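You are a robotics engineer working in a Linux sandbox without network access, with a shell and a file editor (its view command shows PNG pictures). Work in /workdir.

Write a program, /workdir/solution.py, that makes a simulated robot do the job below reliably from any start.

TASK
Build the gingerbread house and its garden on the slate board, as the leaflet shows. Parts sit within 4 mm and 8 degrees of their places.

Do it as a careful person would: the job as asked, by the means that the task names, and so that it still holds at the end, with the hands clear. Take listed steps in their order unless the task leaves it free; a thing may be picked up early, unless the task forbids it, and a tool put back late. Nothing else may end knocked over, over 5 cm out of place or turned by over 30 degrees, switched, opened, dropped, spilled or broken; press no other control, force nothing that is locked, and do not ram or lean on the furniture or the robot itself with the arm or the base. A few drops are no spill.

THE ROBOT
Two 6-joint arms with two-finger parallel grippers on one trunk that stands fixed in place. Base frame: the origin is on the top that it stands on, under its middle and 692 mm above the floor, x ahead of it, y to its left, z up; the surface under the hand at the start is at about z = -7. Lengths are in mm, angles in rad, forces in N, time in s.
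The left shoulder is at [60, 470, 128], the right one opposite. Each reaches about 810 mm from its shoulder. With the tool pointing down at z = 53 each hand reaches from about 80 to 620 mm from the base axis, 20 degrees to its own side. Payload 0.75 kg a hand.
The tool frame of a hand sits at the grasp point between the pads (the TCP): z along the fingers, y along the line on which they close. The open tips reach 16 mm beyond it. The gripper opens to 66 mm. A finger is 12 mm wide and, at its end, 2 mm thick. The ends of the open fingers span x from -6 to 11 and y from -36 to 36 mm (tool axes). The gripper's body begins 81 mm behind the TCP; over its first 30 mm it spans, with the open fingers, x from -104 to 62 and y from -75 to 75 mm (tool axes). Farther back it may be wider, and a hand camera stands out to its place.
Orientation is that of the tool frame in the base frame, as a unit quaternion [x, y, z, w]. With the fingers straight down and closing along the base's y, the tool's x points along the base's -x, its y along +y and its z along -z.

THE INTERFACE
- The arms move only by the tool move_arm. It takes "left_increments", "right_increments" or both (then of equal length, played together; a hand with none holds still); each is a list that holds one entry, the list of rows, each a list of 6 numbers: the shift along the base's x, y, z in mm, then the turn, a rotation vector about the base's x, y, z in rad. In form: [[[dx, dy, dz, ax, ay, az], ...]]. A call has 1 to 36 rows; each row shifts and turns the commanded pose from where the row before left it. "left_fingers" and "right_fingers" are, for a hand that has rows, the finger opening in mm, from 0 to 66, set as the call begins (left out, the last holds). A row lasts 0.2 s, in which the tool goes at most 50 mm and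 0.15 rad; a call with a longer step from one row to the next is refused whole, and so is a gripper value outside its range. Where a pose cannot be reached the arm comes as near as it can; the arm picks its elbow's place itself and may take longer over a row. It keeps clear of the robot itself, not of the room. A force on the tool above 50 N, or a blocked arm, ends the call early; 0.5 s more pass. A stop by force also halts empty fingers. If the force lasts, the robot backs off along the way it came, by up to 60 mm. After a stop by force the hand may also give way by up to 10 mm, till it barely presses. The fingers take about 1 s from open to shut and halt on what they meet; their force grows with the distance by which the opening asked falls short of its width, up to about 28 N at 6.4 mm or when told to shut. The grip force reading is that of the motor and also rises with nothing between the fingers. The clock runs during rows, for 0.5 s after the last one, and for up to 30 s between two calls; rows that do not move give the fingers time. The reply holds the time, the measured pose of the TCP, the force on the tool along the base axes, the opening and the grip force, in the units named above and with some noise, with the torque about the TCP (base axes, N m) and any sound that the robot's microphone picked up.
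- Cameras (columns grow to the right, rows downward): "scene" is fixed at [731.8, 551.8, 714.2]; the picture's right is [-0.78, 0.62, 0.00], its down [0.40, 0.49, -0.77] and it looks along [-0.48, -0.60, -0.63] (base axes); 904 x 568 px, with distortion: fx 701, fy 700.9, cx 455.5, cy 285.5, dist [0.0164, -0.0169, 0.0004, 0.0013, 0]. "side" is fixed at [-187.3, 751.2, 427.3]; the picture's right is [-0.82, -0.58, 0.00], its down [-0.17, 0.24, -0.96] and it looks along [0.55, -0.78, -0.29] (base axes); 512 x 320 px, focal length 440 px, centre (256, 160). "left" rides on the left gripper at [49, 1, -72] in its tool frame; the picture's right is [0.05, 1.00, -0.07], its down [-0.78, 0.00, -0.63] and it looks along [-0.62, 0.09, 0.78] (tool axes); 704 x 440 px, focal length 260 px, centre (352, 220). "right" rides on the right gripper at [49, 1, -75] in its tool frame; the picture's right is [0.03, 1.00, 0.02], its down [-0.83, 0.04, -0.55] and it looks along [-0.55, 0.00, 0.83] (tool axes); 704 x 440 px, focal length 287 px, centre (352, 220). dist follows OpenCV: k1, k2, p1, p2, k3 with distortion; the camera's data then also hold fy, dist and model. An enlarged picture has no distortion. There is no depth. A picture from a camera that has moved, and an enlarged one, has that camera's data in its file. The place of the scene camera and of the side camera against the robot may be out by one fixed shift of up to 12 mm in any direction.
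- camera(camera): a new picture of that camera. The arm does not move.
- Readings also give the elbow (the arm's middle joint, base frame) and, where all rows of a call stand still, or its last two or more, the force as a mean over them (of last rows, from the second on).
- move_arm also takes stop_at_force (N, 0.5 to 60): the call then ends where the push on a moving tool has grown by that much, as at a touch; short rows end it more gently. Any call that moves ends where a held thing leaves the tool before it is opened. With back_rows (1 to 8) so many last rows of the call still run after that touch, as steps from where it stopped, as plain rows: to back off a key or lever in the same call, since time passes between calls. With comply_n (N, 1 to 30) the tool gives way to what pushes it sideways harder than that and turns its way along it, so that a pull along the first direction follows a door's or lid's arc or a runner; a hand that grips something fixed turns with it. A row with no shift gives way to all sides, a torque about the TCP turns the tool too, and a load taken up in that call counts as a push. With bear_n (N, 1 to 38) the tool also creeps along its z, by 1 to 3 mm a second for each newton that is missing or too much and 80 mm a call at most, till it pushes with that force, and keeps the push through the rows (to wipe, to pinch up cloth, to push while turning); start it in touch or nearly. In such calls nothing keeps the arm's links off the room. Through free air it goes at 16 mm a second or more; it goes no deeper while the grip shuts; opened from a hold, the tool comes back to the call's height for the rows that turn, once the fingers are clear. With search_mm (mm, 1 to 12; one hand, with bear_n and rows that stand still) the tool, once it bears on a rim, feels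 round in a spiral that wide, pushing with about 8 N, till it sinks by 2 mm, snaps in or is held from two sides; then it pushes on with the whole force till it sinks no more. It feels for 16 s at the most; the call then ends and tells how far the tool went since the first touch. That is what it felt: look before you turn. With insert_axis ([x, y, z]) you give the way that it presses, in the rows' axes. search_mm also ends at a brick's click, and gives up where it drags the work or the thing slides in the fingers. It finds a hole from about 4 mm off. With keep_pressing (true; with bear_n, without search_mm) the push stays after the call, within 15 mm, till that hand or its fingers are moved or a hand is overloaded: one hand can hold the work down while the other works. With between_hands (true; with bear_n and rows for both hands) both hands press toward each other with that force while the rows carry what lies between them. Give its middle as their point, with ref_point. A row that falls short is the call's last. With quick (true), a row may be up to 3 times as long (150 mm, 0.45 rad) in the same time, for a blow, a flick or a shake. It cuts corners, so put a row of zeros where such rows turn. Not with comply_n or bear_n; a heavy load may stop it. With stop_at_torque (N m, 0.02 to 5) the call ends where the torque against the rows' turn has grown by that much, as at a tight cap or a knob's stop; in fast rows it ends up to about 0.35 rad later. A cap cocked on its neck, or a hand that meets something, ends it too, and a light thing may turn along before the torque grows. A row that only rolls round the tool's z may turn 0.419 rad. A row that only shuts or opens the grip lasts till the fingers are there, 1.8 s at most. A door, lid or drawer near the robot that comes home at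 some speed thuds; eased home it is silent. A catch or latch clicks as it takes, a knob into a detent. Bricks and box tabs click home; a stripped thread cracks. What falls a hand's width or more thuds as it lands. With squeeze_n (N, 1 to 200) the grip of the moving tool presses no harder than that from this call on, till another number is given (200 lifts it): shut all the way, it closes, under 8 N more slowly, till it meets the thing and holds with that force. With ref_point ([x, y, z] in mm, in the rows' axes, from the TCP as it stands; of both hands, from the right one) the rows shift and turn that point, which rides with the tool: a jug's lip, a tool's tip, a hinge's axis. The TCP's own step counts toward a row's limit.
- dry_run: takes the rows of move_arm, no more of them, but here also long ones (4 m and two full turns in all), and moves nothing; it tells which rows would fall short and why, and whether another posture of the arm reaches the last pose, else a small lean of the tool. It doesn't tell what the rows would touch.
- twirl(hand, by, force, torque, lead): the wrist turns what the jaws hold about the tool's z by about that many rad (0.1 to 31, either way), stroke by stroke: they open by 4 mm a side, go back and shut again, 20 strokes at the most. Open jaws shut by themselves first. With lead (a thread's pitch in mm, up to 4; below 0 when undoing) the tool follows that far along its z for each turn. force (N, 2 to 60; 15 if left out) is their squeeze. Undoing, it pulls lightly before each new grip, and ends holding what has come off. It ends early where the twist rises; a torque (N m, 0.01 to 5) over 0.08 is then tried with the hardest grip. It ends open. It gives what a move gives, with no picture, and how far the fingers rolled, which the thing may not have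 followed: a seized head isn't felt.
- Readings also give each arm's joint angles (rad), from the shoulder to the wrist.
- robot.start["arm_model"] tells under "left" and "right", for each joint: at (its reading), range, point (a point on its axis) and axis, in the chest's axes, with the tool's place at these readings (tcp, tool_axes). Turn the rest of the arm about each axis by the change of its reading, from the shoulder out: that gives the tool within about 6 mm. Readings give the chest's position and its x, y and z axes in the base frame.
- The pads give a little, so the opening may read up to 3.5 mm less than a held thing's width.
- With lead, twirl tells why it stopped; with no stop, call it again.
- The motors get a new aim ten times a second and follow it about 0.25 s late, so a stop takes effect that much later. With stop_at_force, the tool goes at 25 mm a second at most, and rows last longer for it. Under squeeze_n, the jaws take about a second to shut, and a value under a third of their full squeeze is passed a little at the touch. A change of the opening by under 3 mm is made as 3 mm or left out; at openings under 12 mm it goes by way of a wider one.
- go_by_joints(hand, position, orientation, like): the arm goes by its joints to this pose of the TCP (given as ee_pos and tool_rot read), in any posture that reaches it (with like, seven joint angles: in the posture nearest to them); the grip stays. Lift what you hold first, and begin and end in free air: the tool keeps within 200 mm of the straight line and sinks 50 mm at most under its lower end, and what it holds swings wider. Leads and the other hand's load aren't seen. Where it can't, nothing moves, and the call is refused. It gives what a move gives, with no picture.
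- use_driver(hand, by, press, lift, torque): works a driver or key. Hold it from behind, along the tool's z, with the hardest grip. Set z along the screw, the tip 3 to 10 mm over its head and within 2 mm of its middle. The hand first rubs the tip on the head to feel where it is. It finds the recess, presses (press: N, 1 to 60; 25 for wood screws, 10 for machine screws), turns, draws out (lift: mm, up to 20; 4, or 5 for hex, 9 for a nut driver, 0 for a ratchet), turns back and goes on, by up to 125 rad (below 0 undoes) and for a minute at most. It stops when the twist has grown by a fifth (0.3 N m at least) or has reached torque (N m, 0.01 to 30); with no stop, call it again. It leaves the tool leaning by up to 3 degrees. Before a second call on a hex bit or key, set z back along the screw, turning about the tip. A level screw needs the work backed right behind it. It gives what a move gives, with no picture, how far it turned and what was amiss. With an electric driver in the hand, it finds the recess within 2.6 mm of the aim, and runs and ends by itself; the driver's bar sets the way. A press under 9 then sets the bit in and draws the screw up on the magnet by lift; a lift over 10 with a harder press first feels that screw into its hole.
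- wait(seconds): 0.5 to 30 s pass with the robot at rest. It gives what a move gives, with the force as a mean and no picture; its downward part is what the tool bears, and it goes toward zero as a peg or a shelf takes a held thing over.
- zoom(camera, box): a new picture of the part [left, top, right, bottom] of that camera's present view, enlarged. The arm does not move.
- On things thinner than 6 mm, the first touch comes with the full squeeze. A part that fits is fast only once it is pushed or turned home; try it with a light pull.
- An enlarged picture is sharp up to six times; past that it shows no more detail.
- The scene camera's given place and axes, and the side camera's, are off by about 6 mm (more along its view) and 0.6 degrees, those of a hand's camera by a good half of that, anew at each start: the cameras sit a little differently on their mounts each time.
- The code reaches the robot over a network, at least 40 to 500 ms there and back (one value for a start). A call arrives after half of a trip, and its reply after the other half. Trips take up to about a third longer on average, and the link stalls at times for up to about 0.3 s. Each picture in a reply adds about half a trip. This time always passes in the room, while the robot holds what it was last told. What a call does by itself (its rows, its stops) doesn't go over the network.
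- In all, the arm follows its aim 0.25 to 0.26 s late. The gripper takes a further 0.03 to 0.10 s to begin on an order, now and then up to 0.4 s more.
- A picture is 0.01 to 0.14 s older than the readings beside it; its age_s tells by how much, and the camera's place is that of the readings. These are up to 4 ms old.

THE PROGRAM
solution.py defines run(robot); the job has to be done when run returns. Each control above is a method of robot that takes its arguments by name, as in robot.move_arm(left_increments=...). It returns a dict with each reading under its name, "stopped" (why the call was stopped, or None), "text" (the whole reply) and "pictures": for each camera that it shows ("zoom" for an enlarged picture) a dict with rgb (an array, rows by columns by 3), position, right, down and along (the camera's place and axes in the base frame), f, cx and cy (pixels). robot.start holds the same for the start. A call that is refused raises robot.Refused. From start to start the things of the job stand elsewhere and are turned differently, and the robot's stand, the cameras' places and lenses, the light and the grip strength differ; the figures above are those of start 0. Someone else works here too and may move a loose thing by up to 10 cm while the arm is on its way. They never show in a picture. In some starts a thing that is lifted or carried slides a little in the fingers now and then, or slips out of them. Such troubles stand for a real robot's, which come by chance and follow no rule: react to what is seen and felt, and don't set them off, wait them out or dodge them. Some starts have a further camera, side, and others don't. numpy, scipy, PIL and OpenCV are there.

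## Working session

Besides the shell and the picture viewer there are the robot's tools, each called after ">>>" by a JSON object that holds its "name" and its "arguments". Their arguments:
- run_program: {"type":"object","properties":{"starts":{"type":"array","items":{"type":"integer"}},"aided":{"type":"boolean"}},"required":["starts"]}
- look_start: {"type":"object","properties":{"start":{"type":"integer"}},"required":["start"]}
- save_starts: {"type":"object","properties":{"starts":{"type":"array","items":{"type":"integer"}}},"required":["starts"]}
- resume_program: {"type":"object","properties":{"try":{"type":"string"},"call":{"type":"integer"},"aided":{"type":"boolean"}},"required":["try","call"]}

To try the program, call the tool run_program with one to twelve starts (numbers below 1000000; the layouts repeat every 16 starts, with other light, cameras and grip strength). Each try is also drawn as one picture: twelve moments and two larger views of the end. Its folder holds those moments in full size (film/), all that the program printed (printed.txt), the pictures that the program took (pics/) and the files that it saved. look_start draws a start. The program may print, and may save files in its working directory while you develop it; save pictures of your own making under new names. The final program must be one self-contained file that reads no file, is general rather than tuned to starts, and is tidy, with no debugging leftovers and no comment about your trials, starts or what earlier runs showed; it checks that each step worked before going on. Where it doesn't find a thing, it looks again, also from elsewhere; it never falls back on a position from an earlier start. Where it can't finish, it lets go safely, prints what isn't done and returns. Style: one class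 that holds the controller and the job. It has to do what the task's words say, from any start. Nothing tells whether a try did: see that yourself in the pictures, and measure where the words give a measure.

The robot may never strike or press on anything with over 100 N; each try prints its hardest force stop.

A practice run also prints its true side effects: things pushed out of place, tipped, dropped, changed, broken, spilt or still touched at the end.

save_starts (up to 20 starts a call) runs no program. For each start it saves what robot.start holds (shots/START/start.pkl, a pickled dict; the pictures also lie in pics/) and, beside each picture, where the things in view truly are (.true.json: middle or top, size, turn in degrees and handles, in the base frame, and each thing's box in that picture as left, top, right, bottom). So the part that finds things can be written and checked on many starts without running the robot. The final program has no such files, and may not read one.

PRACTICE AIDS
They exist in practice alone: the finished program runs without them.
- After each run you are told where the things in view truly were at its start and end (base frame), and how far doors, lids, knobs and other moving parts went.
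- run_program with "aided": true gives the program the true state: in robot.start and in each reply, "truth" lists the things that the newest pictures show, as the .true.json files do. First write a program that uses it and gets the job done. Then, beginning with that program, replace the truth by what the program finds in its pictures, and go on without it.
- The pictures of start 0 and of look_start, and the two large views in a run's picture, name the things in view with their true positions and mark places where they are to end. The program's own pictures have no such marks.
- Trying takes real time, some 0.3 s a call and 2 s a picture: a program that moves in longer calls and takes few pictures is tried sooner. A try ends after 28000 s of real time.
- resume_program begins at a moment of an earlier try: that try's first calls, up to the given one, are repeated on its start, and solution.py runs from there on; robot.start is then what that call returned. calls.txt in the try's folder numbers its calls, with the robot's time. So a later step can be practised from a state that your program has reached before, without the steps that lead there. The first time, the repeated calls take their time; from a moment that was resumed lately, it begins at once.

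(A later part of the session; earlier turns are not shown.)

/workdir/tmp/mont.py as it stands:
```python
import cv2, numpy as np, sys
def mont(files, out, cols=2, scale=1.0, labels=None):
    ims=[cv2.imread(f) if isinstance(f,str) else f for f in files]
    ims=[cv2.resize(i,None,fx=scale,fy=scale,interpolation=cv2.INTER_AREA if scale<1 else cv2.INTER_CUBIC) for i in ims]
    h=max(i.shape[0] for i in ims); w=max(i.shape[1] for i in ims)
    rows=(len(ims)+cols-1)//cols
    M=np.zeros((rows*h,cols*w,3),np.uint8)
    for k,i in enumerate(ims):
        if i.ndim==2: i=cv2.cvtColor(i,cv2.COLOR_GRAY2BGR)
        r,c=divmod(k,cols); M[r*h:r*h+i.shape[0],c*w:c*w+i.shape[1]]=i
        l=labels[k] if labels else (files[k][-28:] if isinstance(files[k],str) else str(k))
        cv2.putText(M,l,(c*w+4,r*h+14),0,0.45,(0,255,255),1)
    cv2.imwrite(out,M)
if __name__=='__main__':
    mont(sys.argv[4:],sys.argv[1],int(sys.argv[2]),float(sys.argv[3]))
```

View /workdir/tmp/a.png

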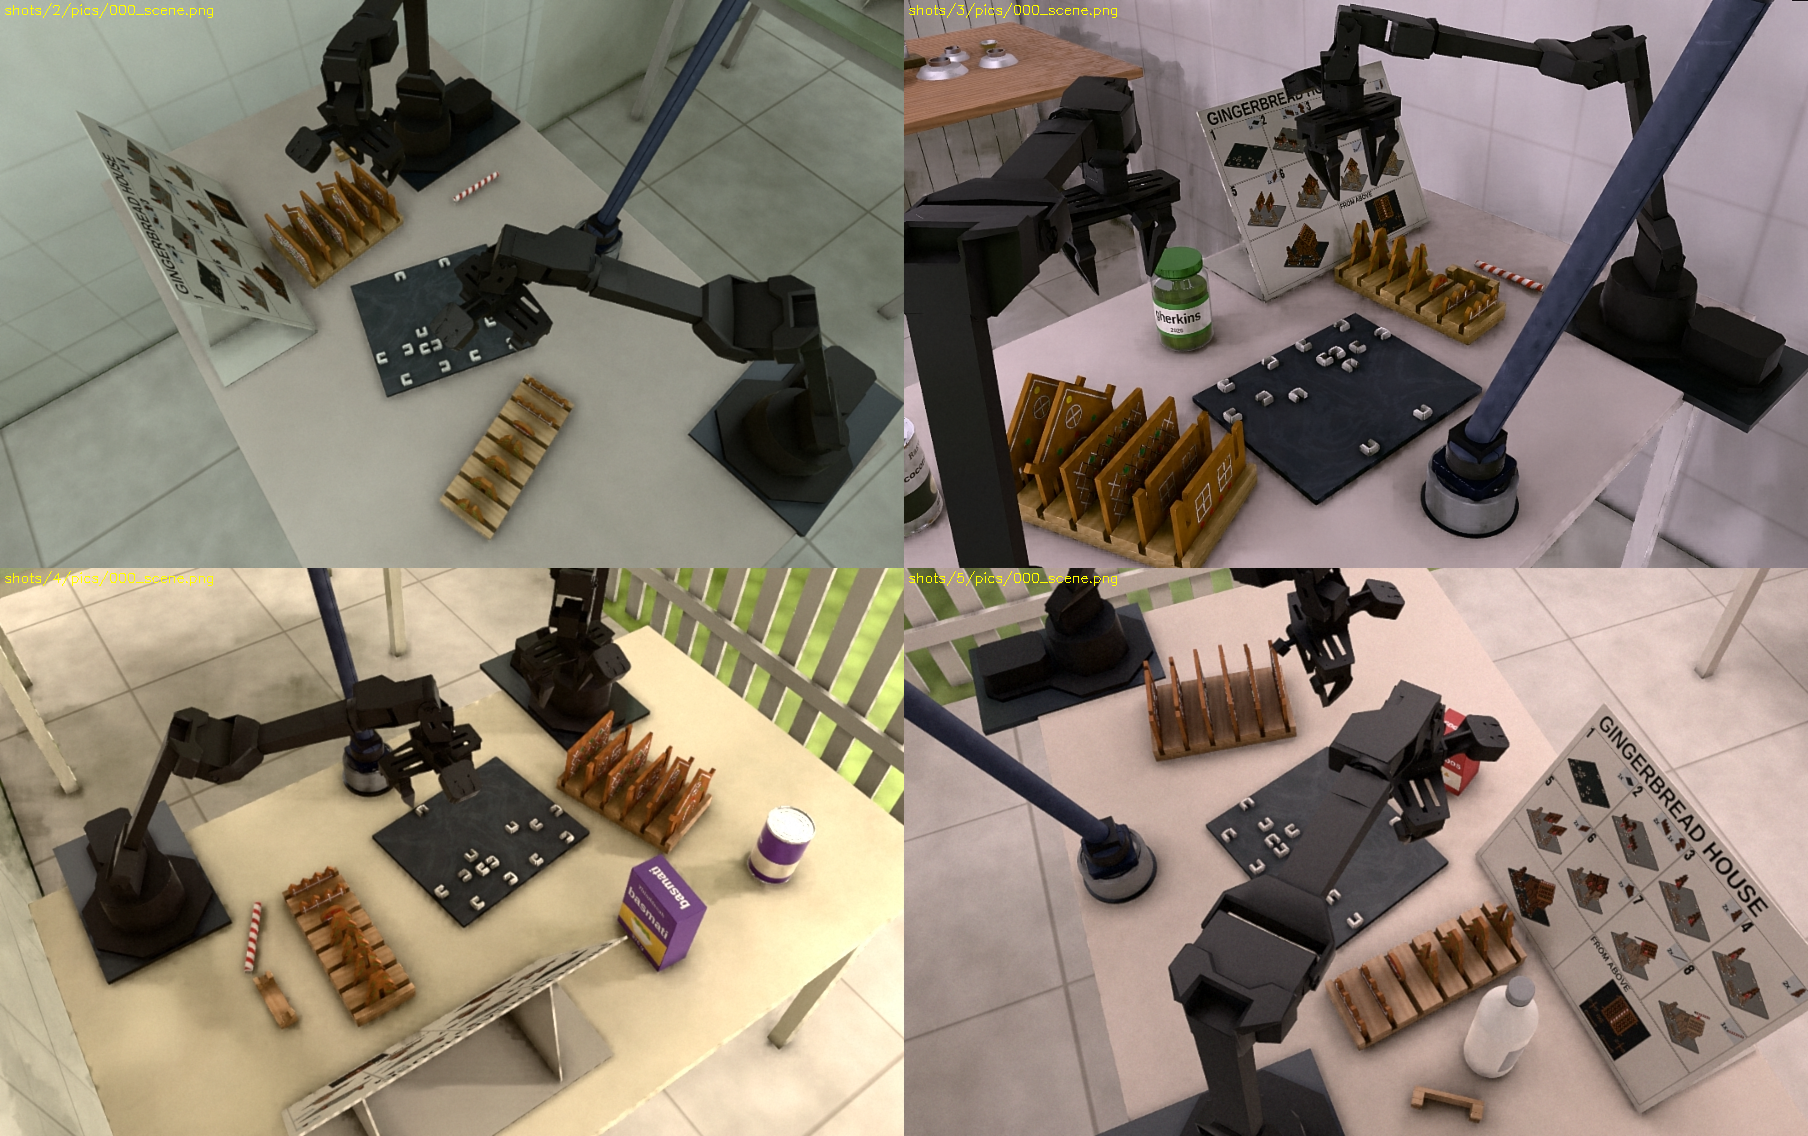

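View /workdir/tmp/b.png

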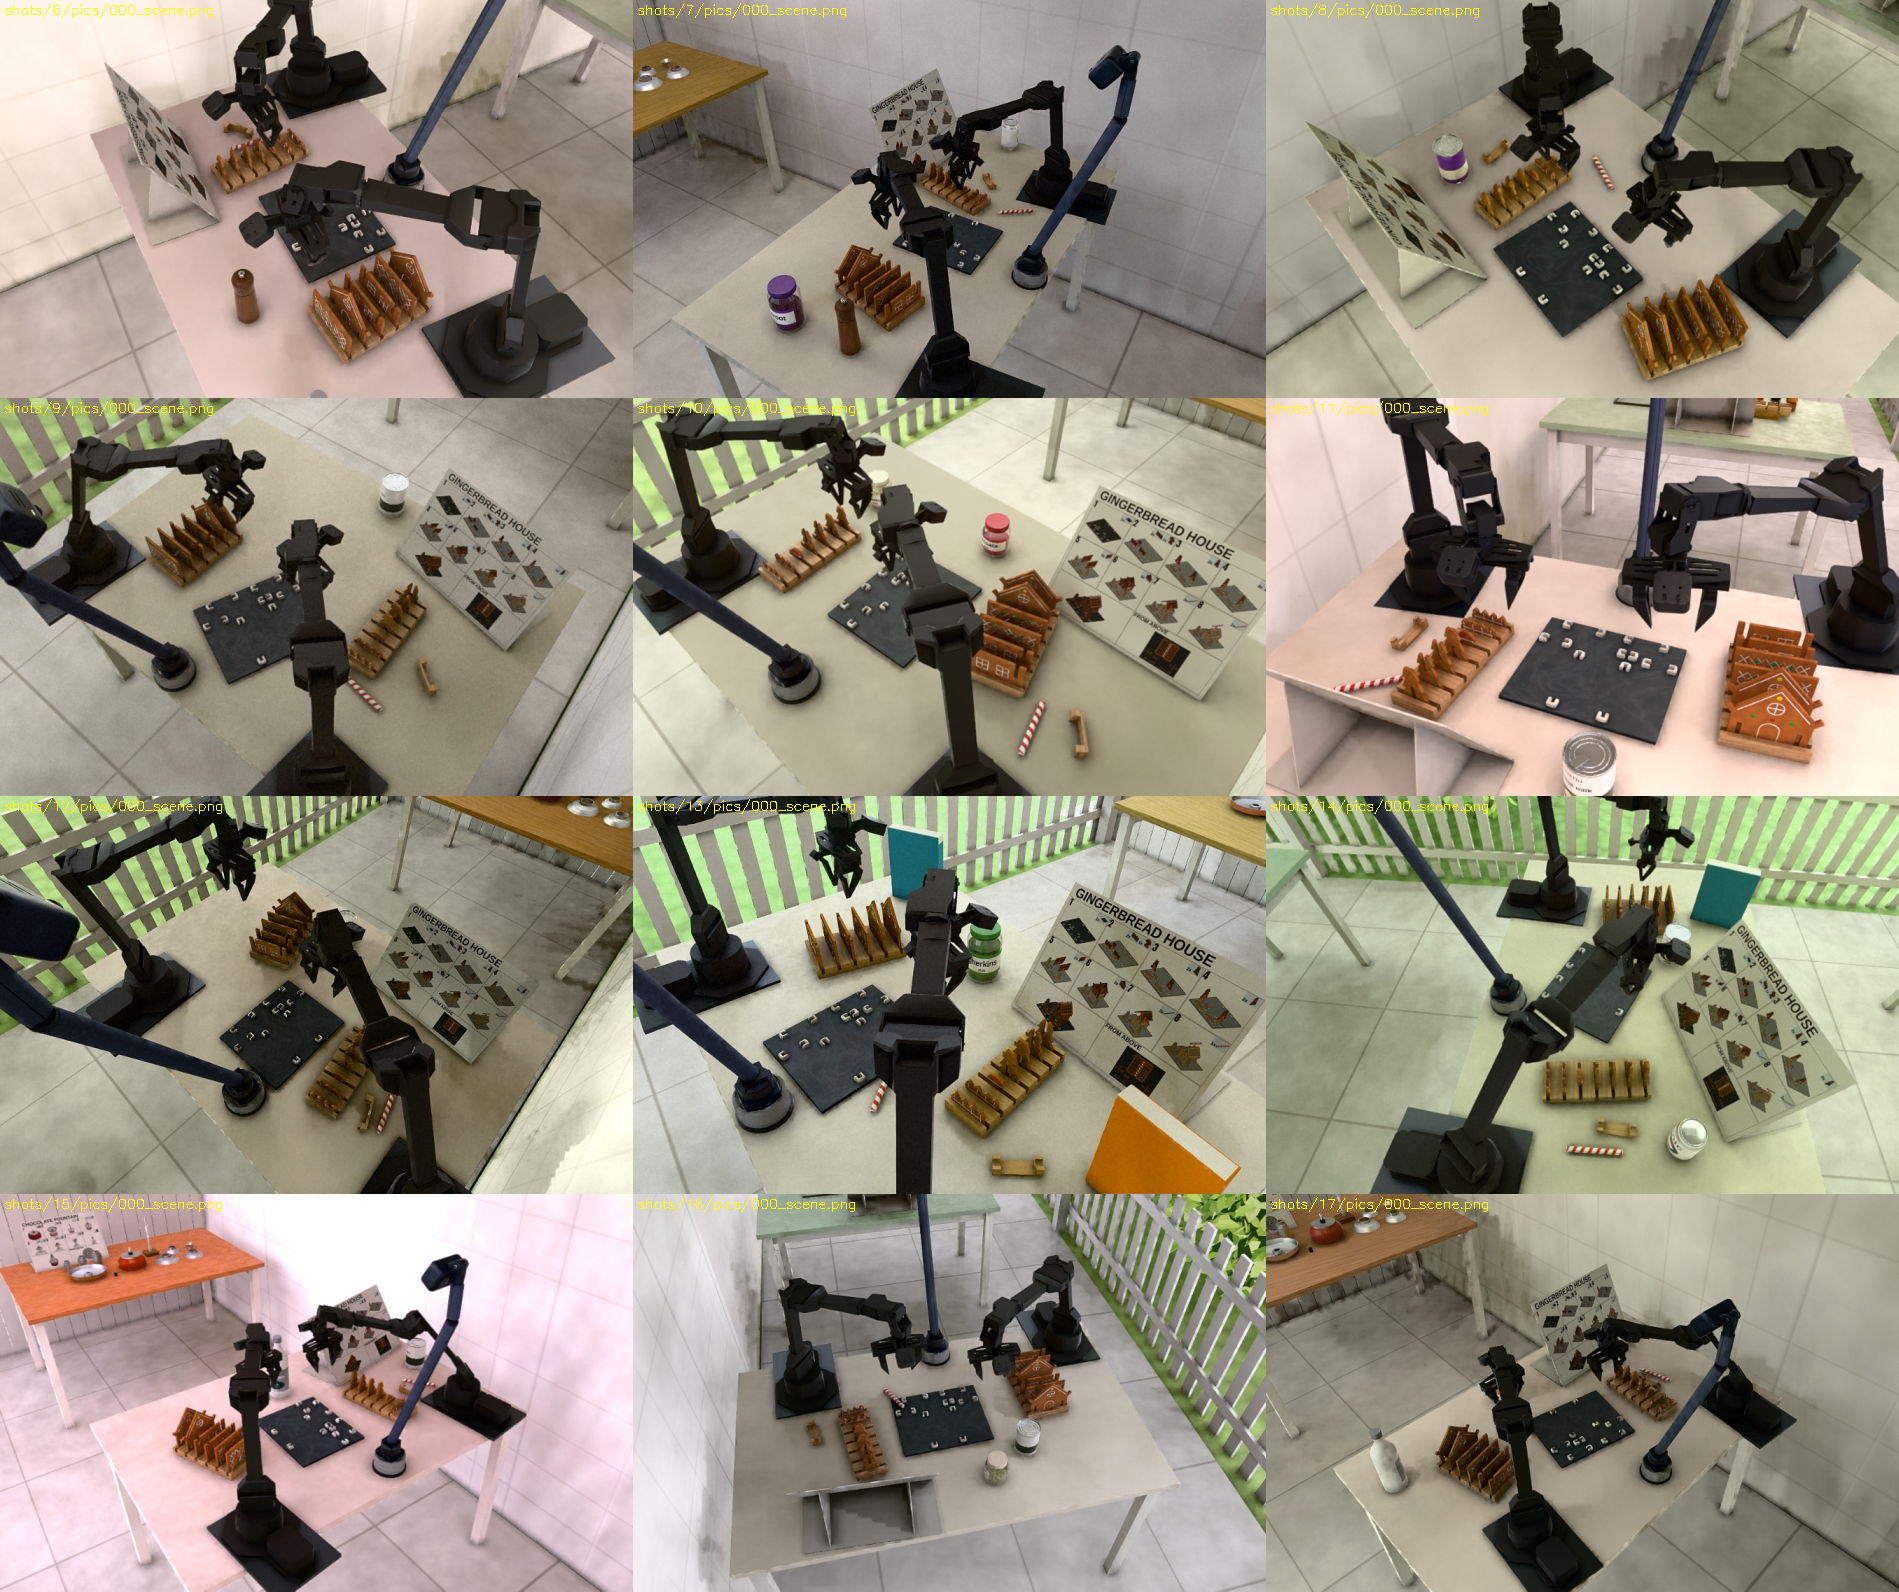

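```bash
cd /workdir; cat > solution.py <<'E'
import time
def run(robot):
    t=time.time()
    for box in ([545,115,904,480],[590,170,760,290],[720,210,904,330],[560,215,730,325],[680,265,880,395],[545,280,700,380],[660,335,830,450],[180,260,360,460],[230,140,410,265],[440,315,630,495]):
        r=robot.zoom(camera='scene',box=box)
        p=r['pictures']['zoom']
        print(time.time()-t,r['t'] if 't' in r else r.keys(),{a:(b if a!='rgb' else b.shape) for a,b in p.items()})
    print(r['text'])
    r=robot.camera(camera='left'); print(r['text'], r.keys())
    r=robot.move_arm(left_increments=[[[0,0,10,0,0,0]]*3]); print(r['text'], r.keys(), r['pictures'].keys())
    print(dir(robot))
E
```

```text
(no output)
```

>>> {"name": "run_program", "arguments": {"starts": [13], "aided": true}}

```text
start 13: the program ran to its end; ended at 5 s after 12 calls; force stops 0; side effects: none; picture: runs/003_start13/film.png
truly, at the start (base frame, mm): slate board middle [221.0, 67.0, 1.0], turned -173.0 degrees; gingerbread side wall middle [281.0, 387.0, 46.0], turned 79.0 degrees; gingerbread side wall middle [366.0, 371.0, 46.0], turned -101.0 degrees; gingerbread gable middle [451.0, 355.0, 74.0], turned 79.0 degrees; gingerbread gable middle [494.0, 347.0, 74.0], turned 79.0 degrees; gingerbread lower tree half middle [556.0, -201.0, 48.0], turned -79.0 degrees; gingerbread lower tree half middle [516.0, -209.0, 48.0], turned 101.0 degrees; gingerbread upper tree half middle [476.0, -217.0, 48.0], turned 101.0 degrees; gingerbread upper tree half middle [437.0, -224.0, 48.0], turned -79.0 degrees; gingerbread fence middle [318.0, -247.0, 26.0], turned 101.0 degrees; gingerbread fence middle [358.0, -239.0, 26.0], turned 101.0 degrees; gingerbread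 toadstool middle [397.0, -232.0, 29.0], turned 101.0 degrees; gingerbread roof panel middle [323.0, 379.0, 50.0], turned -101.0 degrees; gingerbread roof panel middle [408.0, 363.0, 50.0], turned 79.0 degrees; candy stick middle [220.0, -89.0, 3.0], turned -140.0 degrees; narrow biscuit rack middle [437.0, -224.0, 6.0], turned -79.0 degrees
truly, at the end (base frame, mm): slate board middle [221.0, 67.0, 1.0], turned -173.0 degrees; gingerbread side wall middle [281.0, 387.0, 46.0], turned 79.0 degrees; gingerbread side wall middle [366.0, 371.0, 46.0], turned -101.0 degrees; gingerbread gable middle [451.0, 355.0, 74.0], turned 79.0 degrees; gingerbread gable middle [494.0, 347.0, 74.0], turned 79.0 degrees; gingerbread lower tree half middle [556.0, -201.0, 48.0], turned -79.0 degrees; gingerbread lower tree half middle [516.0, -209.0, 48.0], turned 101.0 degrees; gingerbread upper tree half middle [476.0, -217.0, 48.0], turned 101.0 degrees; gingerbread upper tree half middle [437.0, -224.0, 48.0], turned -79.0 degrees; gingerbread fence middle [318.0, -247.0, 26.0], turned 101.0 degrees; gingerbread fence middle [358.0, -239.0, 26.0], turned 101.0 degrees; gingerbread toadstool middle [397.0, -232.0, 29.0], turned 101.0 degrees; gingerbread roof panel middle [323.0, 379.0, 50.0], turned -101.0 degrees; gingerbread roof panel middle [408.0, 363.0, 50.0], turned 79.0 degrees; candy stick middle [220.0, -89.0, 3.0], turned -140.0 degrees; narrow biscuit rack middle [437.0, -224.0, 6.0], turned -79.0 degrees
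; it has an f, cx and cy of its own', 'truth', 'pictures']) {'position': array([ -51.1, -675.1,  815. ]), 'right': array([ 0.8204, -0.5718,  0.    ]), 'down': array([-0.3795, -0.5445, -0.748 ]), 'along': array([ 0.4277,  0.6137, -0.6637]), 'f': 3206.2, 'cx': 1037.3, 'cy': 671.1, 'age_s': 0.093, 'rgb': (571, 904, 3)}
6.867271184921265 dict_keys(['stopped', 'text', '3.18 times; it has an f, cx and cy of its own', 'truth', 'pictures']) {'position': array([ -51.1, -675.1,  815. ]), 'right': array([ 0.8204, -0.5718,  0.    ]), 'down': array([-0.3795, -0.5445, -0.748 ]), 'along': array([ 0.4277,  0.6137, -0.6637]), 'f': 2228.2, 'cx': 175.1, 'cy': -88.8, 'age_s': 0.081, 'rgb': (571, 904, 3)}
3.18 times; it has an f, cx and cy of its own
taken dict_keys(['stopped', 'text', 'taken', 'truth', 'pictures'])
t: 4.7
left_ee_pos: [331.2, 255.5, 299.3]
left_tool_rot: [0.001, 1.0, 0.002, -0.002]
left_ft_force: [-8.8, 6.8, -8.2]
left_wrist_torque: [-0.14, -0.17, 0.0]
left_finger_gap: 66.0
left_grip_force: 0.0
left_joint angles: [0.67, -0.014, 0.0, 1.349, 0.0, 1.815, 0.667]
left_elbow: [103.0, 436.0, 428.9]
right_ee_pos: [340.4, -98.7, 229.3]
right_tool_rot: [0.0, 1.0, -0.006, -0.004]
right_ft_force: [3.8, 6.0, 4.7]
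right_wrist_torque: [-0.16, 0.17, -0.02]
right_finger_gap: 66.0
right_grip_force: 0.0
right_joint angles: [0.925, 0.401, 0.0, 1.009, 0.0, 1.747, 0.923]
right_elbow: [164.1, -333.0, 380.9]
left joints allow a turn about the tool's z of: [3.665, -2.269]
chest position: [-0.1, 0.1, 128.1]
chest axes: [[1.0, 0.0, 0.0], [0.0, 1.0, 0.0], [0.0, 0.0, 1.0]] dict_keys(['stopped', 'text', 't', 'left_ee_pos', 'left_tool_rot', 'left_ft_force', 'left_wrist_torque', 'left_finger_gap', 'left_grip_force', 'left_joint angles', 'left_elbow', 'right_ee_pos', 'right_tool_rot', 'right_ft_force', 'right_wrist_torque', 'right_finger_gap', 'right_grip_force', 'right_joint angles', 'right_elbow', "left joints allow a turn about the tool's z of", 'chest position', 'chest axes', 'truth', 'pictures']) dict_keys([])
['Refused', '__class__', '__copy__', '__deepcopy__', '__delattr__', '__dict__', '__dir__', '__doc__', '__eq__', '__firstlineno__', '__format__', '__ge__', '__getattr__', '__getattribute__', '__getstate__', '__gt__', '__hash__', '__init__', '__init_subclass__', '__le__', '__lt__', '__module__', '__ne__', '__new__', '__reduce__', '__reduce_ex__', '__repr__', '__setattr__', '__sizeof__', '__static_attributes__', '__str__', '__subclasshook__', '__weakref__', '_answer', '_n', 'start']
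```

```bash
cd /workdir; ls -R runs/003_start13; cat runs/003_start13/calls.txt; head -c 1500 runs/003_start13/printed.txt
```

```text
runs/003_start13:
calls.txt
film
film.png
pics
printed.txt
solution.py

runs/003_start13/film:
00_0s.png
01_0s.png
02_0s.png
03_0s.png
04_0s.png
05_0s.png
06_5s.png
07_5s.png
08_5s.png
09_5s.png
10_5s.png
11_5s.png

runs/003_start13/pics:
000_left.json
000_left.png
000_right.json
000_right.png
000_scene.json
000_scene.png
000_side.json
000_side.png
001_zoom.json
001_zoom.png
002_zoom.json
002_zoom.png
003_zoom.json
003_zoom.png
004_zoom.json
004_zoom.png
005_zoom.json
005_zoom.png
006_zoom.json
006_zoom.png
007_zoom.json
007_zoom.png
008_zoom.json
008_zoom.png
009_zoom.json
009_zoom.png
010_zoom.json
010_zoom.png
011_left.json
011_left.png
1 0.1 s zoom
2 0.4 s zoom
3 0.7 s zoom
4 1.0 s zoom
5 1.3 s zoom
6 1.6 s zoom
7 2.0 s zoom
8 2.3 s zoom
9 2.6 s zoom
10 2.9 s zoom
11 3.3 s camera
12 4.7 s move_arm
0.9607589244842529 dict_keys(['stopped', 'text', '1.57 times; it has an f, cx and cy of its own', 'truth', 'pictures']) {'position': array([ -51.1, -675.1,  815. ]), 'right': array([ 0.8204, -0.5718,  0.    ]), 'down': array([-0.3795, -0.5445, -0.748 ]), 'along': array([ 0.4277,  0.6137, -0.6637]), 'f': 1098.7, 'cx': 186.8, 'cy': 268.9, 'age_s': 0.063, 'rgb': (571, 904, 3)}
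1.6106679439544678 dict_keys(['stopped', 'text', '4.77 times; it has an f, cx and cy of its own', 'truth', 'pictures']) {'position': array([ -51.1, -675.1,  815. ]), 'right': array([ 0.8204, -0.5718,  0.    ]), 'down': array([-0.3795, -0.5445, -0.748 ]), 'along': array([ 0.4277,  0.6137, -0.6637]), 'f': 3340.8, 'cx': -630.0, 'cy': 556.2, 'age_s': 0.087, 'rgb': (571, 904, 3)}
2.21885085105896 dict_keys(['stopped', 'text', '4.77 times; it has an f, cx and cy of its own', 'truth', 'pictures']) {'position': array([ -51.1, -675.1,  815. ]), 'right': array([ 0.8204, -0.5718,  0.    ]), 'down': array([-0.3795, -0.5445, -0.748 ]), 'along': array([ 0.4277,  0.6137, -0.6637]), 'f': 3343.1, 'cx': -1278.0, 'cy': 366.2, 'age_s': 0.035, 'rgb': (571, 904, 3)}
2.8551981449127197 dict_keys(['stopped', 'text', '5.20 times; it has an f, cx and cy of its own', 'truth', 'pictures']) {'position': array([ -51.1, -675.1,  815. ]), 'right': array([ 0.8204, -0.5718,  0.    ]), 'down': array([-0.3795, -0.5445, -0.748 ]), 'along': array([ 0.4277,  0.6137, -0.6637]), 'f': 3644.5, 'cx': -572.5, 'cy': 373.5, 'age_s': 0.079, 'rgb': (571,
```

```bash
cd /workdir; python3 tmp/mont.py tmp/a.png 2 1 runs/003_start13/pics/00{2,3,4,5,6,7}_zoom.png; python3 tmp/mont.py tmp/b.png 2 1 runs/003_start13/pics/0{01,08,09,10}_zoom.png
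```

```text
(no output)
```

View /workdir/tmp/a.png

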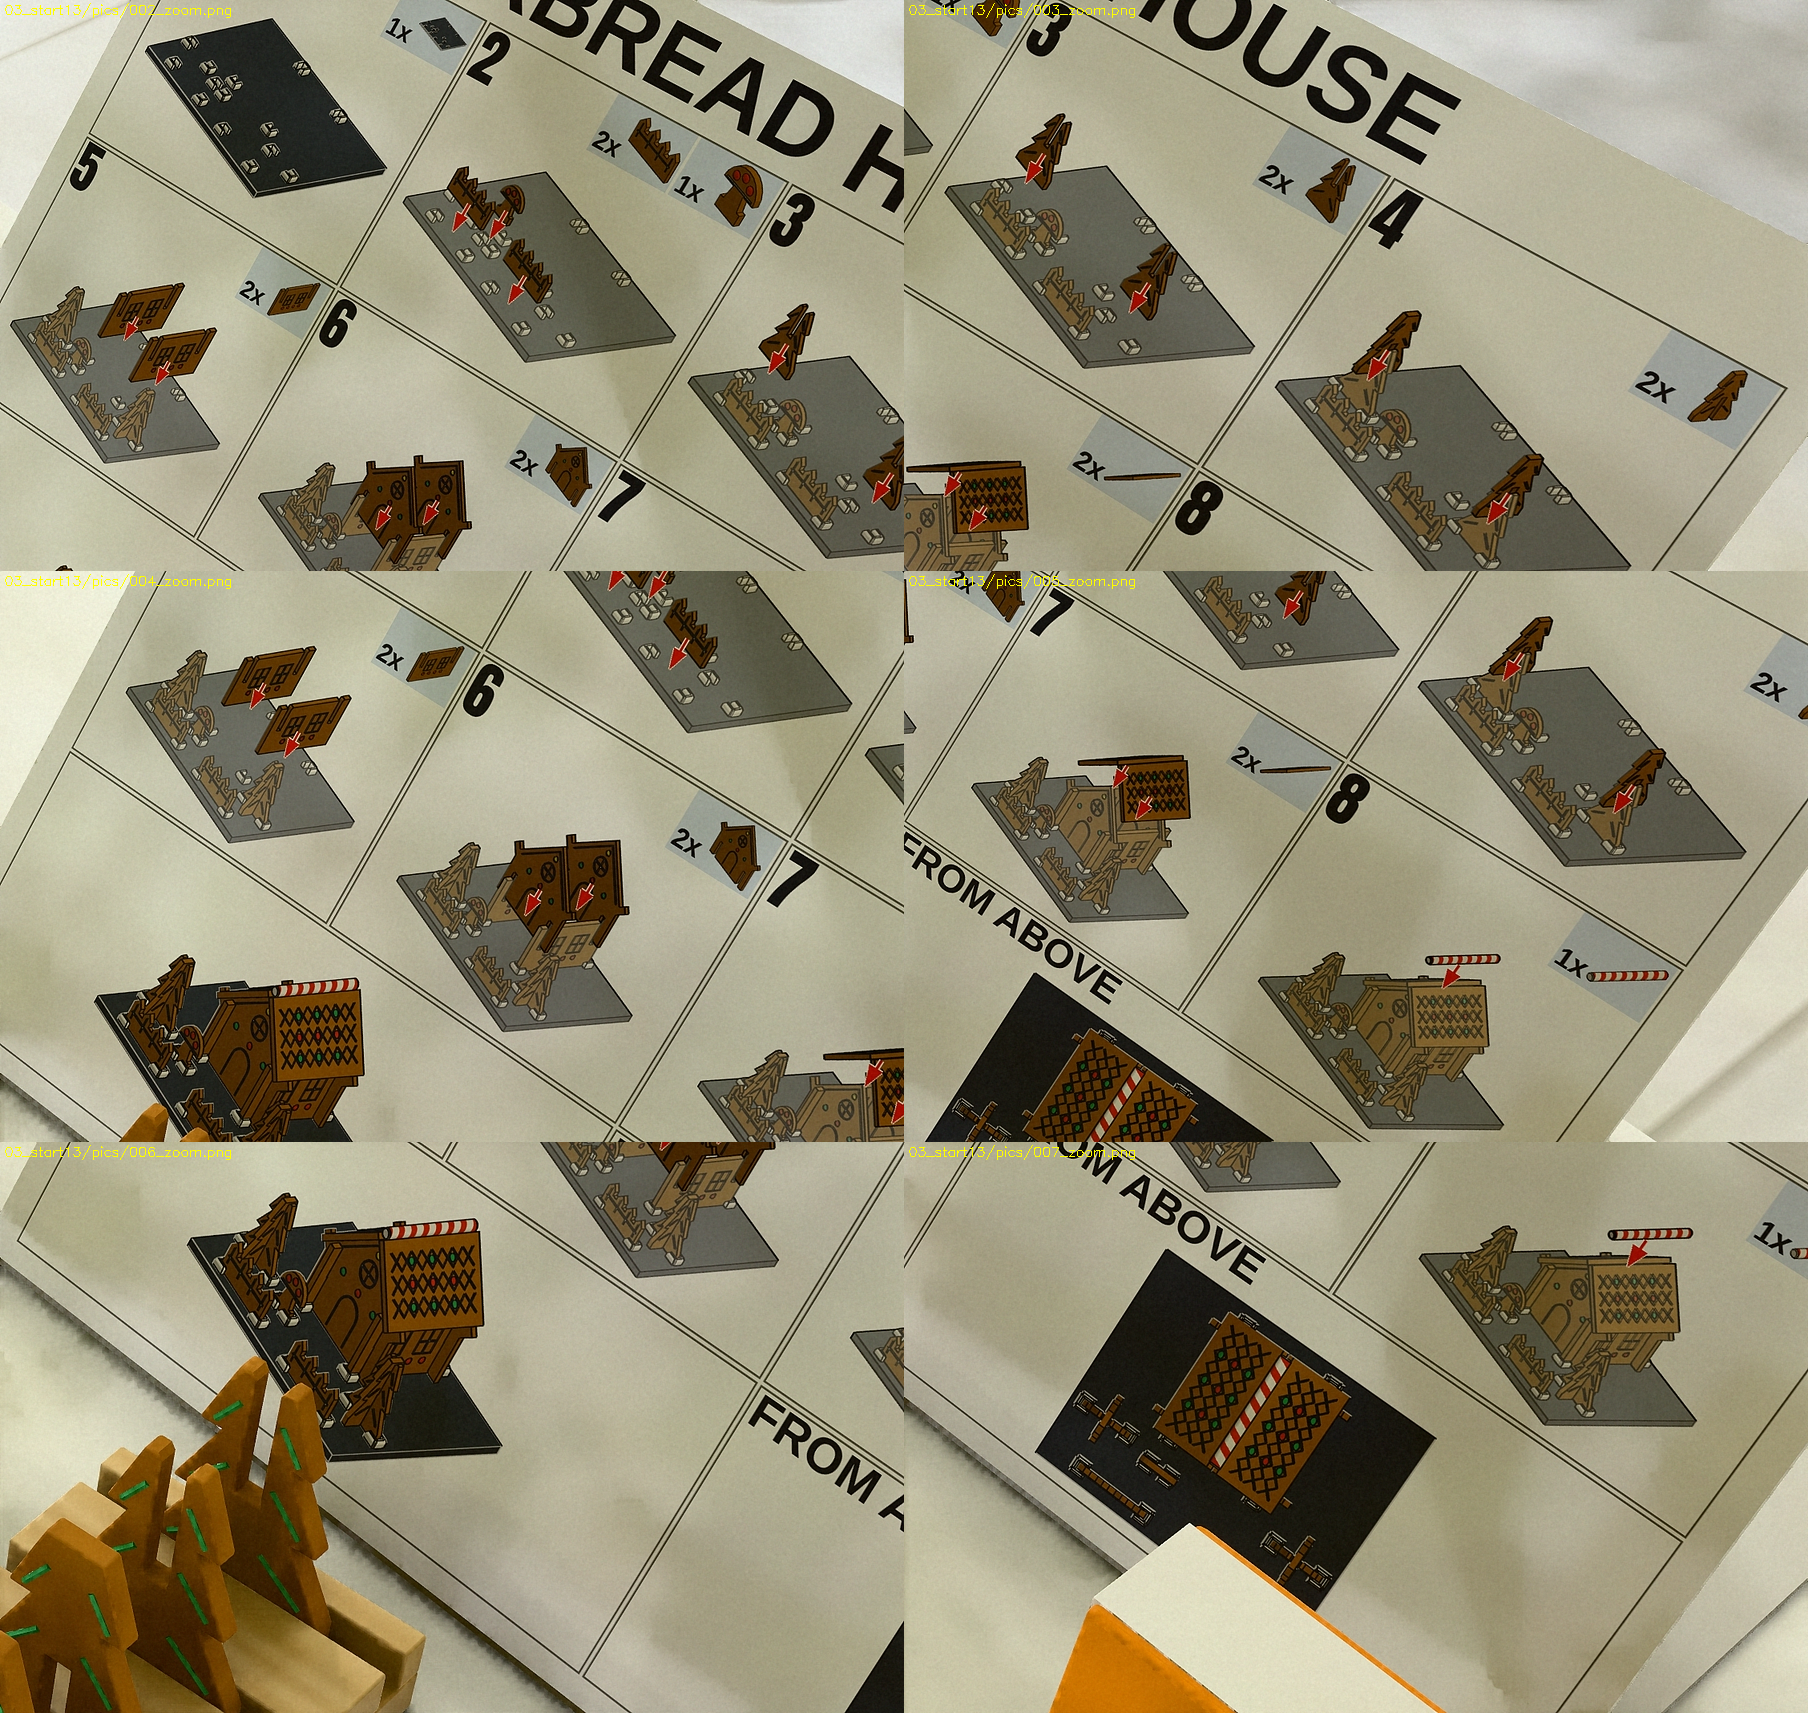

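View /workdir/tmp/b.png

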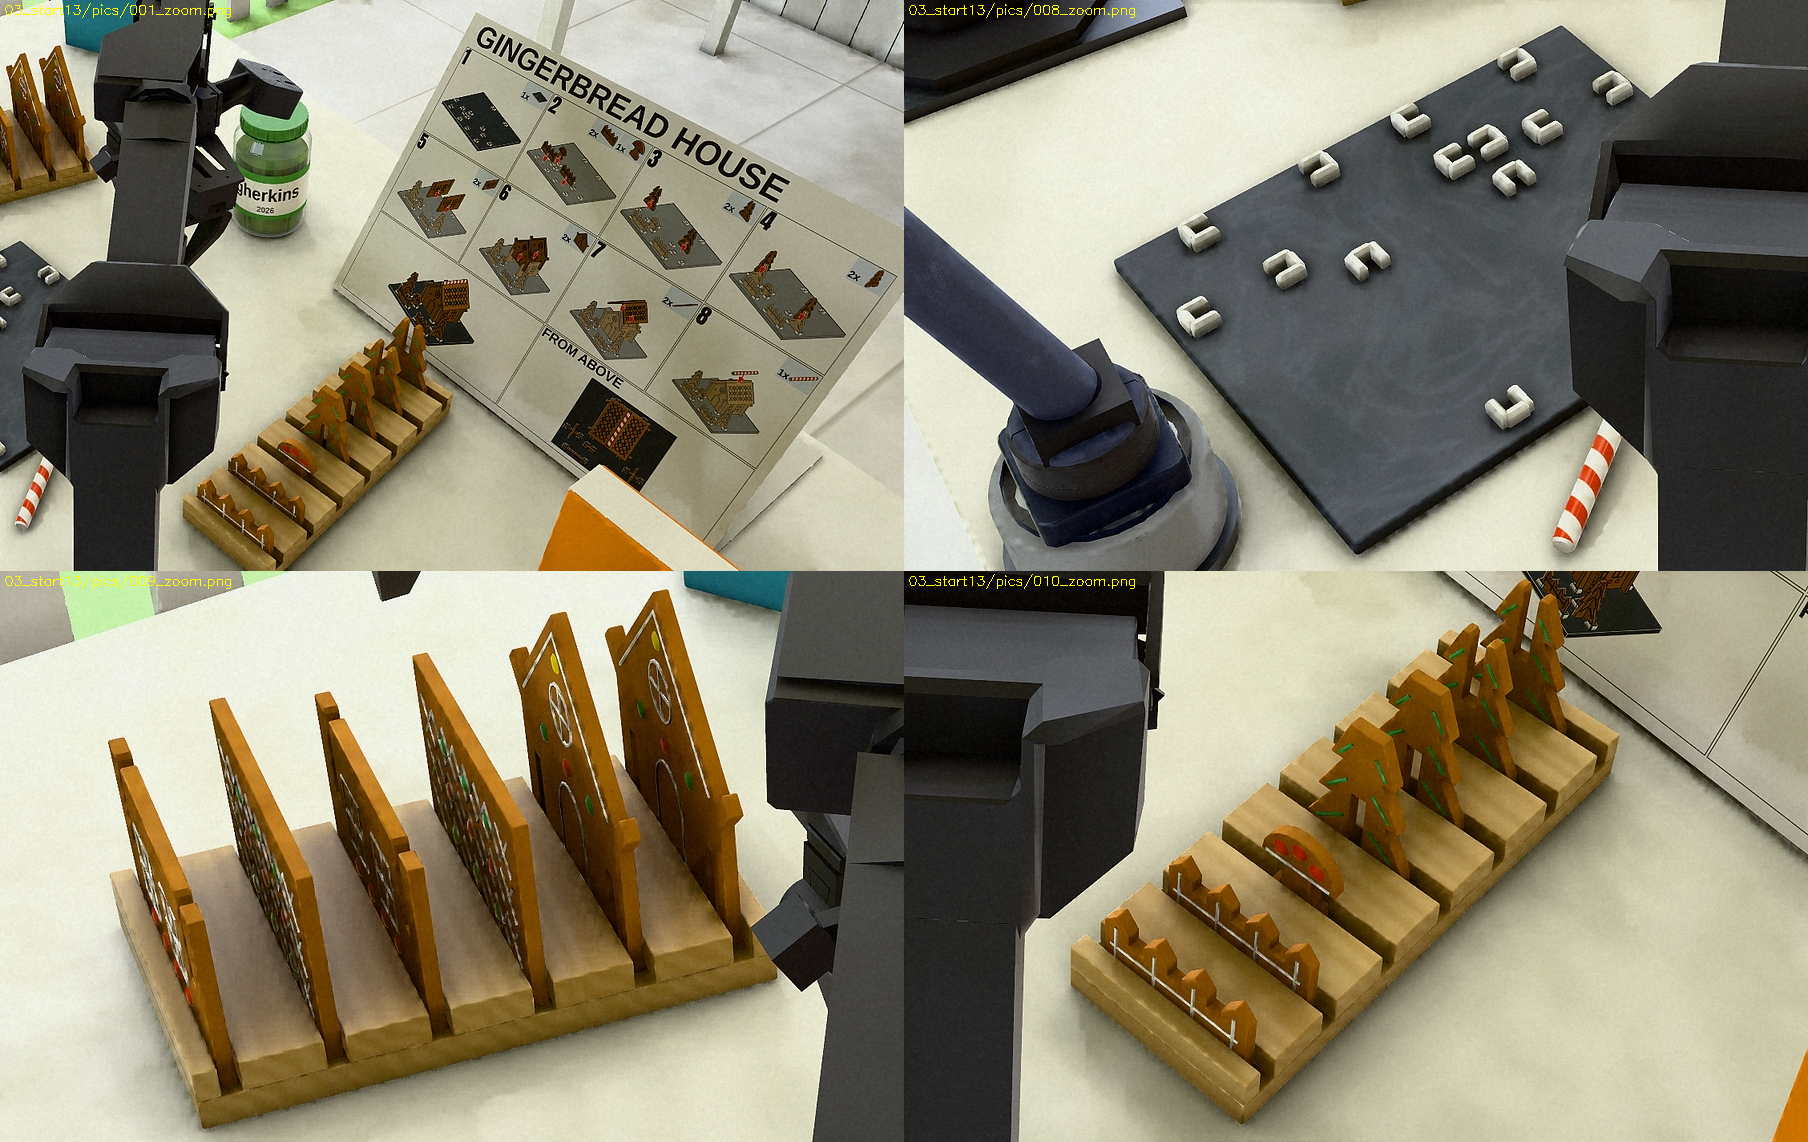

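```bash
cd /workdir; cat > solution.py <<'E'
import time, pickle, os, numpy as np
from scipy.spatial.transform import Rotation as Ro
def run(robot):
    print(os.getcwd(), os.cpu_count())
    log=[]; t0=time.time(); st={'r':robot.start,'n':0}
    cmd={h:[np.array(robot.start[h+'_ee_pos']),Ro.from_quat(robot.start[h+'_tool_rot'])] for h in('left','right')}
    def rec(kind,r,**k):
        log.append(dict(kind=kind,real=time.time()-t0,r={a:b for a,b in r.items() if a not in('pictures','text')},cmd={h:(c[0].copy(),c[1].as_matrix()) for h,c in cmd.items()},**k))
    def down(yaw,tilt=0,roll=0): return Ro.from_euler('z',yaw,degrees=True)*Ro.from_quat([0,1,0,0])*Ro.from_euler('y',tilt,degrees=True)*Ro.from_euler('x',roll,degrees=True)
    def go(h,p,R,hold=2,**k):
        d=np.array(p)-cmd[h][0]; w=(R*cmd[h][1].inv()).as_rotvec()
        n=int(max(1,np.ceil(np.linalg.norm(d)/30),np.ceil(np.linalg.norm(w)/0.12)))
        r=robot.move_arm(**{h+'_increments':[[list(np.r_[d,w]/n)]*n+[[0]*6]*hold]},**k)
        cmd[h]=[np.array(p,float),R]; st['r']=r; rec('move',r,hand=h)
        print(round(time.time()-t0,1),r['t'],h,np.round(p,1),np.round(np.array(r[h+'_ee_pos'])-p,1),np.round(np.degrees((Ro.from_quat(r[h+'_tool_rot'])*R.inv()).as_rotvec()),2),r[h+'_ft_force'],r[h+'_finger_gap'],r['stopped'])
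    def pic(c,box=None):
        r=robot.camera(camera=c) if box is None else robot.zoom(camera=c,box=box)
        st['n']+=1; rec('pic',st['r'],cam=c,n=st['n'],box=box,truth=r.get('truth'))
    go('right',[300,-330,260],down(0)); go('left',[300,330,260],down(0))
    pic('scene'); pic('scene',[290,260,570,450]); pic('scene',[390,265,545,390]);pic('scene',[500,350,760,568]);pic('scene',[225,190,400,325])
    for h,s in(('left',1),('right',-1)):
        for p,y,t,ro in (([250,-20,180],0,20,0),([230,-30,120],0,15,0),([300,30*s-30,160],-90*s,10,0),([280,60*s-30,120],-90*s,-10,0),([340,-20,150],-150*s,20,0),([250,-20,150],-45*s,20,0),([230,-30,130],0,15,20*s),([260,-40,140],40*s,20,0)):
            go(h,p,down(y,t,ro)); pic(h)
        p=np.array([200.,-20,90]); R=down(0,0)
        go(h,p,R,**{h+'_fingers':30}); pic(h)
        go(h,p,R,hold=4,**{h+'_fingers':7}); pic(h); pic(h,[252,100,452,225])
        go(h,p,R,hold=4,**{h+'_fingers':0}); pic(h)
        go(h,p,R,hold=4,**{h+'_fingers':66}); pic(h)
        if h=='left':
          for ax in range(3):
            for d in (1,1,1,1,1,1,-1,-1,-1,-1,-1,-1,-1,-1):
                p=p.copy(); p[ax]+=d; go(h,p,R,hold=1); pic(h)
        go(h,[300,330*s,260],down(0))
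    pickle.dump(log,open('log.pkl','wb'))
E
```

```text
(no output)
```

>>> {"name": "run_program", "arguments": {"starts": [0], "aided": true}}

```text
start 0: the program ran to its end; ended at 145 s after 143 calls; force stops 0; side effects: none; picture: runs/004_start0/film.png
truly, at the start (base frame, mm): slate board middle [302.0, -55.0, 2.0], turned -90.0 degrees; gingerbread side wall middle [154.0, 290.0, 45.0], turned 91.0 degrees; gingerbread side wall middle [278.0, 291.0, 45.0], turned -89.0 degrees; gingerbread gable middle [237.0, 291.0, 71.0], turned 91.0 degrees; gingerbread gable middle [361.0, 292.0, 71.0], turned 91.0 degrees; gingerbread lower tree half middle [415.0, -312.0, 47.0], turned 96.0 degrees; gingerbread lower tree half middle [454.0, -309.0, 47.0], turned -84.0 degrees; gingerbread upper tree half middle [339.0, -320.0, 47.0], turned 96.0 degrees; gingerbread upper tree half middle [377.0, -316.0, 47.0], turned -84.0 degrees; gingerbread fence middle [223.0, -331.0, 26.0], turned 96.0 degrees; gingerbread fence middle [262.0, -327.0, 26.0], turned 96.0 degrees; gingerbread toadstool middle [300.0, -324.0, 29.0], turned 96.0 degrees; gingerbread roof panel middle [195.0, 290.0, 49.0], turned 91.0 degrees; gingerbread roof panel middle [319.0, 292.0, 49.0], turned -89.0 degrees; candy stick middle [174.0, -181.0, 7.0], turned -160.0 degrees; coconut milk tin middle [478.0, 174.0, 43.0], turned -137.0 degrees
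truly, at the end (base frame, mm): slate board middle [302.0, -55.0, 2.0], turned -90.0 degrees; gingerbread side wall middle [154.0, 290.0, 45.0], turned 91.0 degrees; gingerbread side wall middle [278.0, 291.0, 45.0], turned -89.0 degrees; gingerbread gable middle [237.0, 291.0, 71.0], turned 91.0 degrees; gingerbread gable middle [361.0, 292.0, 71.0], turned 91.0 degrees; gingerbread lower tree half middle [415.0, -312.0, 47.0], turned 96.0 degrees; gingerbread lower tree half middle [454.0, -309.0, 47.0], turned -84.0 degrees; gingerbread upper tree half middle [339.0, -320.0, 47.0], turned 96.0 degrees; gingerbread upper tree half middle [377.0, -316.0, 47.0], turned -84.0 degrees; gingerbread fence middle [223.0, -331.0, 26.0], turned 96.0 degrees; gingerbread fence middle [262.0, -327.0, 26.0], turned 96.0 degrees; gingerbread toadstool middle [300.0, -324.0, 29.0], turned 96.0 degrees; gingerbread roof panel middle [195.0, 290.0, 49.0], turned 91.0 degrees; gingerbread roof panel middle [319.0, 292.0, 49.0], turned -89.0 degrees; candy stick middle [174.0, -181.0, 7.0], turned -160.0 degrees; narrow biscuit rack middle [339.0, -320.0, 6.0], turned -84.0 degrees
  94.] [ 60.3  19.9 -17.7] [  26.77  -11.45 -115.21] [-0.8, 8.8, -4.0] 66.0 None
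58.6 86.3 left [198. -22.  95.] [ 60.1  20.1 -18. ] [  26.8   -11.33 -115.47] [-1.3, 9.5, -4.5] 66.0 None
59.6 87.8 left [198. -22.  96.] [ 60.1  20.3 -18.6] [  26.93  -11.19 -115.46] [-1.1, 8.9, -4.1] 66.0 None
60.5 89.3 left [198. -22.  95.] [ 60.3  19.8 -17.2] [  26.93  -11.19 -115.46] [-2.1, 8.4, -3.0] 66.0 None
61.5 90.7 left [198. -22.  94.] [ 60.3  19.7 -16.2] [  26.93  -11.19 -115.46] [-1.8, 6.7, -1.9] 66.0 None
62.7 92.2 left [198. -22.  93.] [ 60.3  19.4 -15.2] [  26.93  -11.32 -115.46] [0.4, -1.8, -0.2] 66.0 None
63.6 93.7 left [198. -22.  92.] [ 60.5  19.2 -14.3] [  26.82  -11.47 -115.56] [-0.5, 0.4, 0.4] 66.0 None
64.7 95.2 left [198. -22.  91.] [ 60.5  18.9 -13.3] [  26.82  -11.61 -115.55] [0.3, 0.9, -0.3] 66.0 None
65.7 96.6 left [198. -22.  90.] [ 60.6  18.3 -12.2] [  26.66  -11.74 -115.47] [1.6, -4.9, 1.6] 66.0 None
66.9 98.0 left [198. -22.  89.] [ 60.7  17.8 -11.2] [  26.66  -11.88 -115.46] [0.0, -1.4, 1.6] 66.0 None
67.9 99.5 left [198. -22.  88.] [ 60.6  17.5 -10.3] [  26.52  -12.02 -115.47] [0.1, -3.3, 2.2] 66.0 None
70.0 103.8 left [300 330 260] [ 59.5  14.  -15.3] [  25.13  -11.32 -115.86] [-0.4, -1.5, -7.5] 66.0 None
71.7 107.1 right [250 -20 180] [ 2.4 -1.9 -0.5] [-0.29 -0.55 -0.3 ] [-10.4, -17.8, -6.6] 66.0 None
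73.0 109.2 right [230 -30 120] [  0.4  -1.6 -12.9] [-1.64  0.4  -0.13] [6.6, 13.4, 0.5] 66.0 None
75.3 113.5 right [300 -60 160] [-1.   1.  -7.5] [-0.87  1.6  -0.3 ] [3.0, 5.1, 1.0] 66.0 None
76.6 115.5 right [280 -90 120] [-0.6  0.  -9.1] [-1.08  1.92  0.33] [6.7, 12.6, 0.6] 66.0 None
78.7 119.0 right [340 -20 150] [ 0.9 -1.4 -0.4] [-0.91  1.63 -0.61] [-5.3, -12.9, -2.8] 66.0 None
81.1 123.6 right [250 -20 150] [  0.5   0.2 -15.9] [-1.91  1.05 -0.08] [11.1, 24.6, 4.1] 66.0 None
83.1 126.7 right [230 -30 130] [  0.4  -0.1 -12.3] [-1.87  0.3   0.14] [7.4, 12.8, 1.4] 66.0 None
84.5 129.3 right [260 -40 140] [-1.  -0.9  1.1] [-0.59 -0.56  0.17] [-7.2, -12.2, -3.4] 66.0 None
86.0 132.2 right [200. -20.  90.] [0.9 0.4 6.1] [ 0.34 -0.34 -0.46] [1.7, 2.8, 4.0] 30.0 None
87.8 135.0 right [200. -20.  90.] [ 0.9 -0.2  5.6] [ 0.34 -0.46 -0.23] [1.6, 2.9, 4.5] 6.0 None
89.5 137.6 right [200. -20.  90.] [ 1.2 -0.2  5.4] [ 0.34 -0.46 -0.11] [0.3, -2.6, 2.3] 0.0 None
91.0 140.5 right [200. -20.  90.] [0.8 0.  4.8] [ 0.23 -0.69 -0.11] [1.3, 0.9, 3.5] 66.0 None
93.3 144.6 right [ 300 -330  260] [ 1.8  1.7 -3.4] [-0.57  0.92 -0.11] [-0.8, 1.6, -6.7] 66.0 None
```

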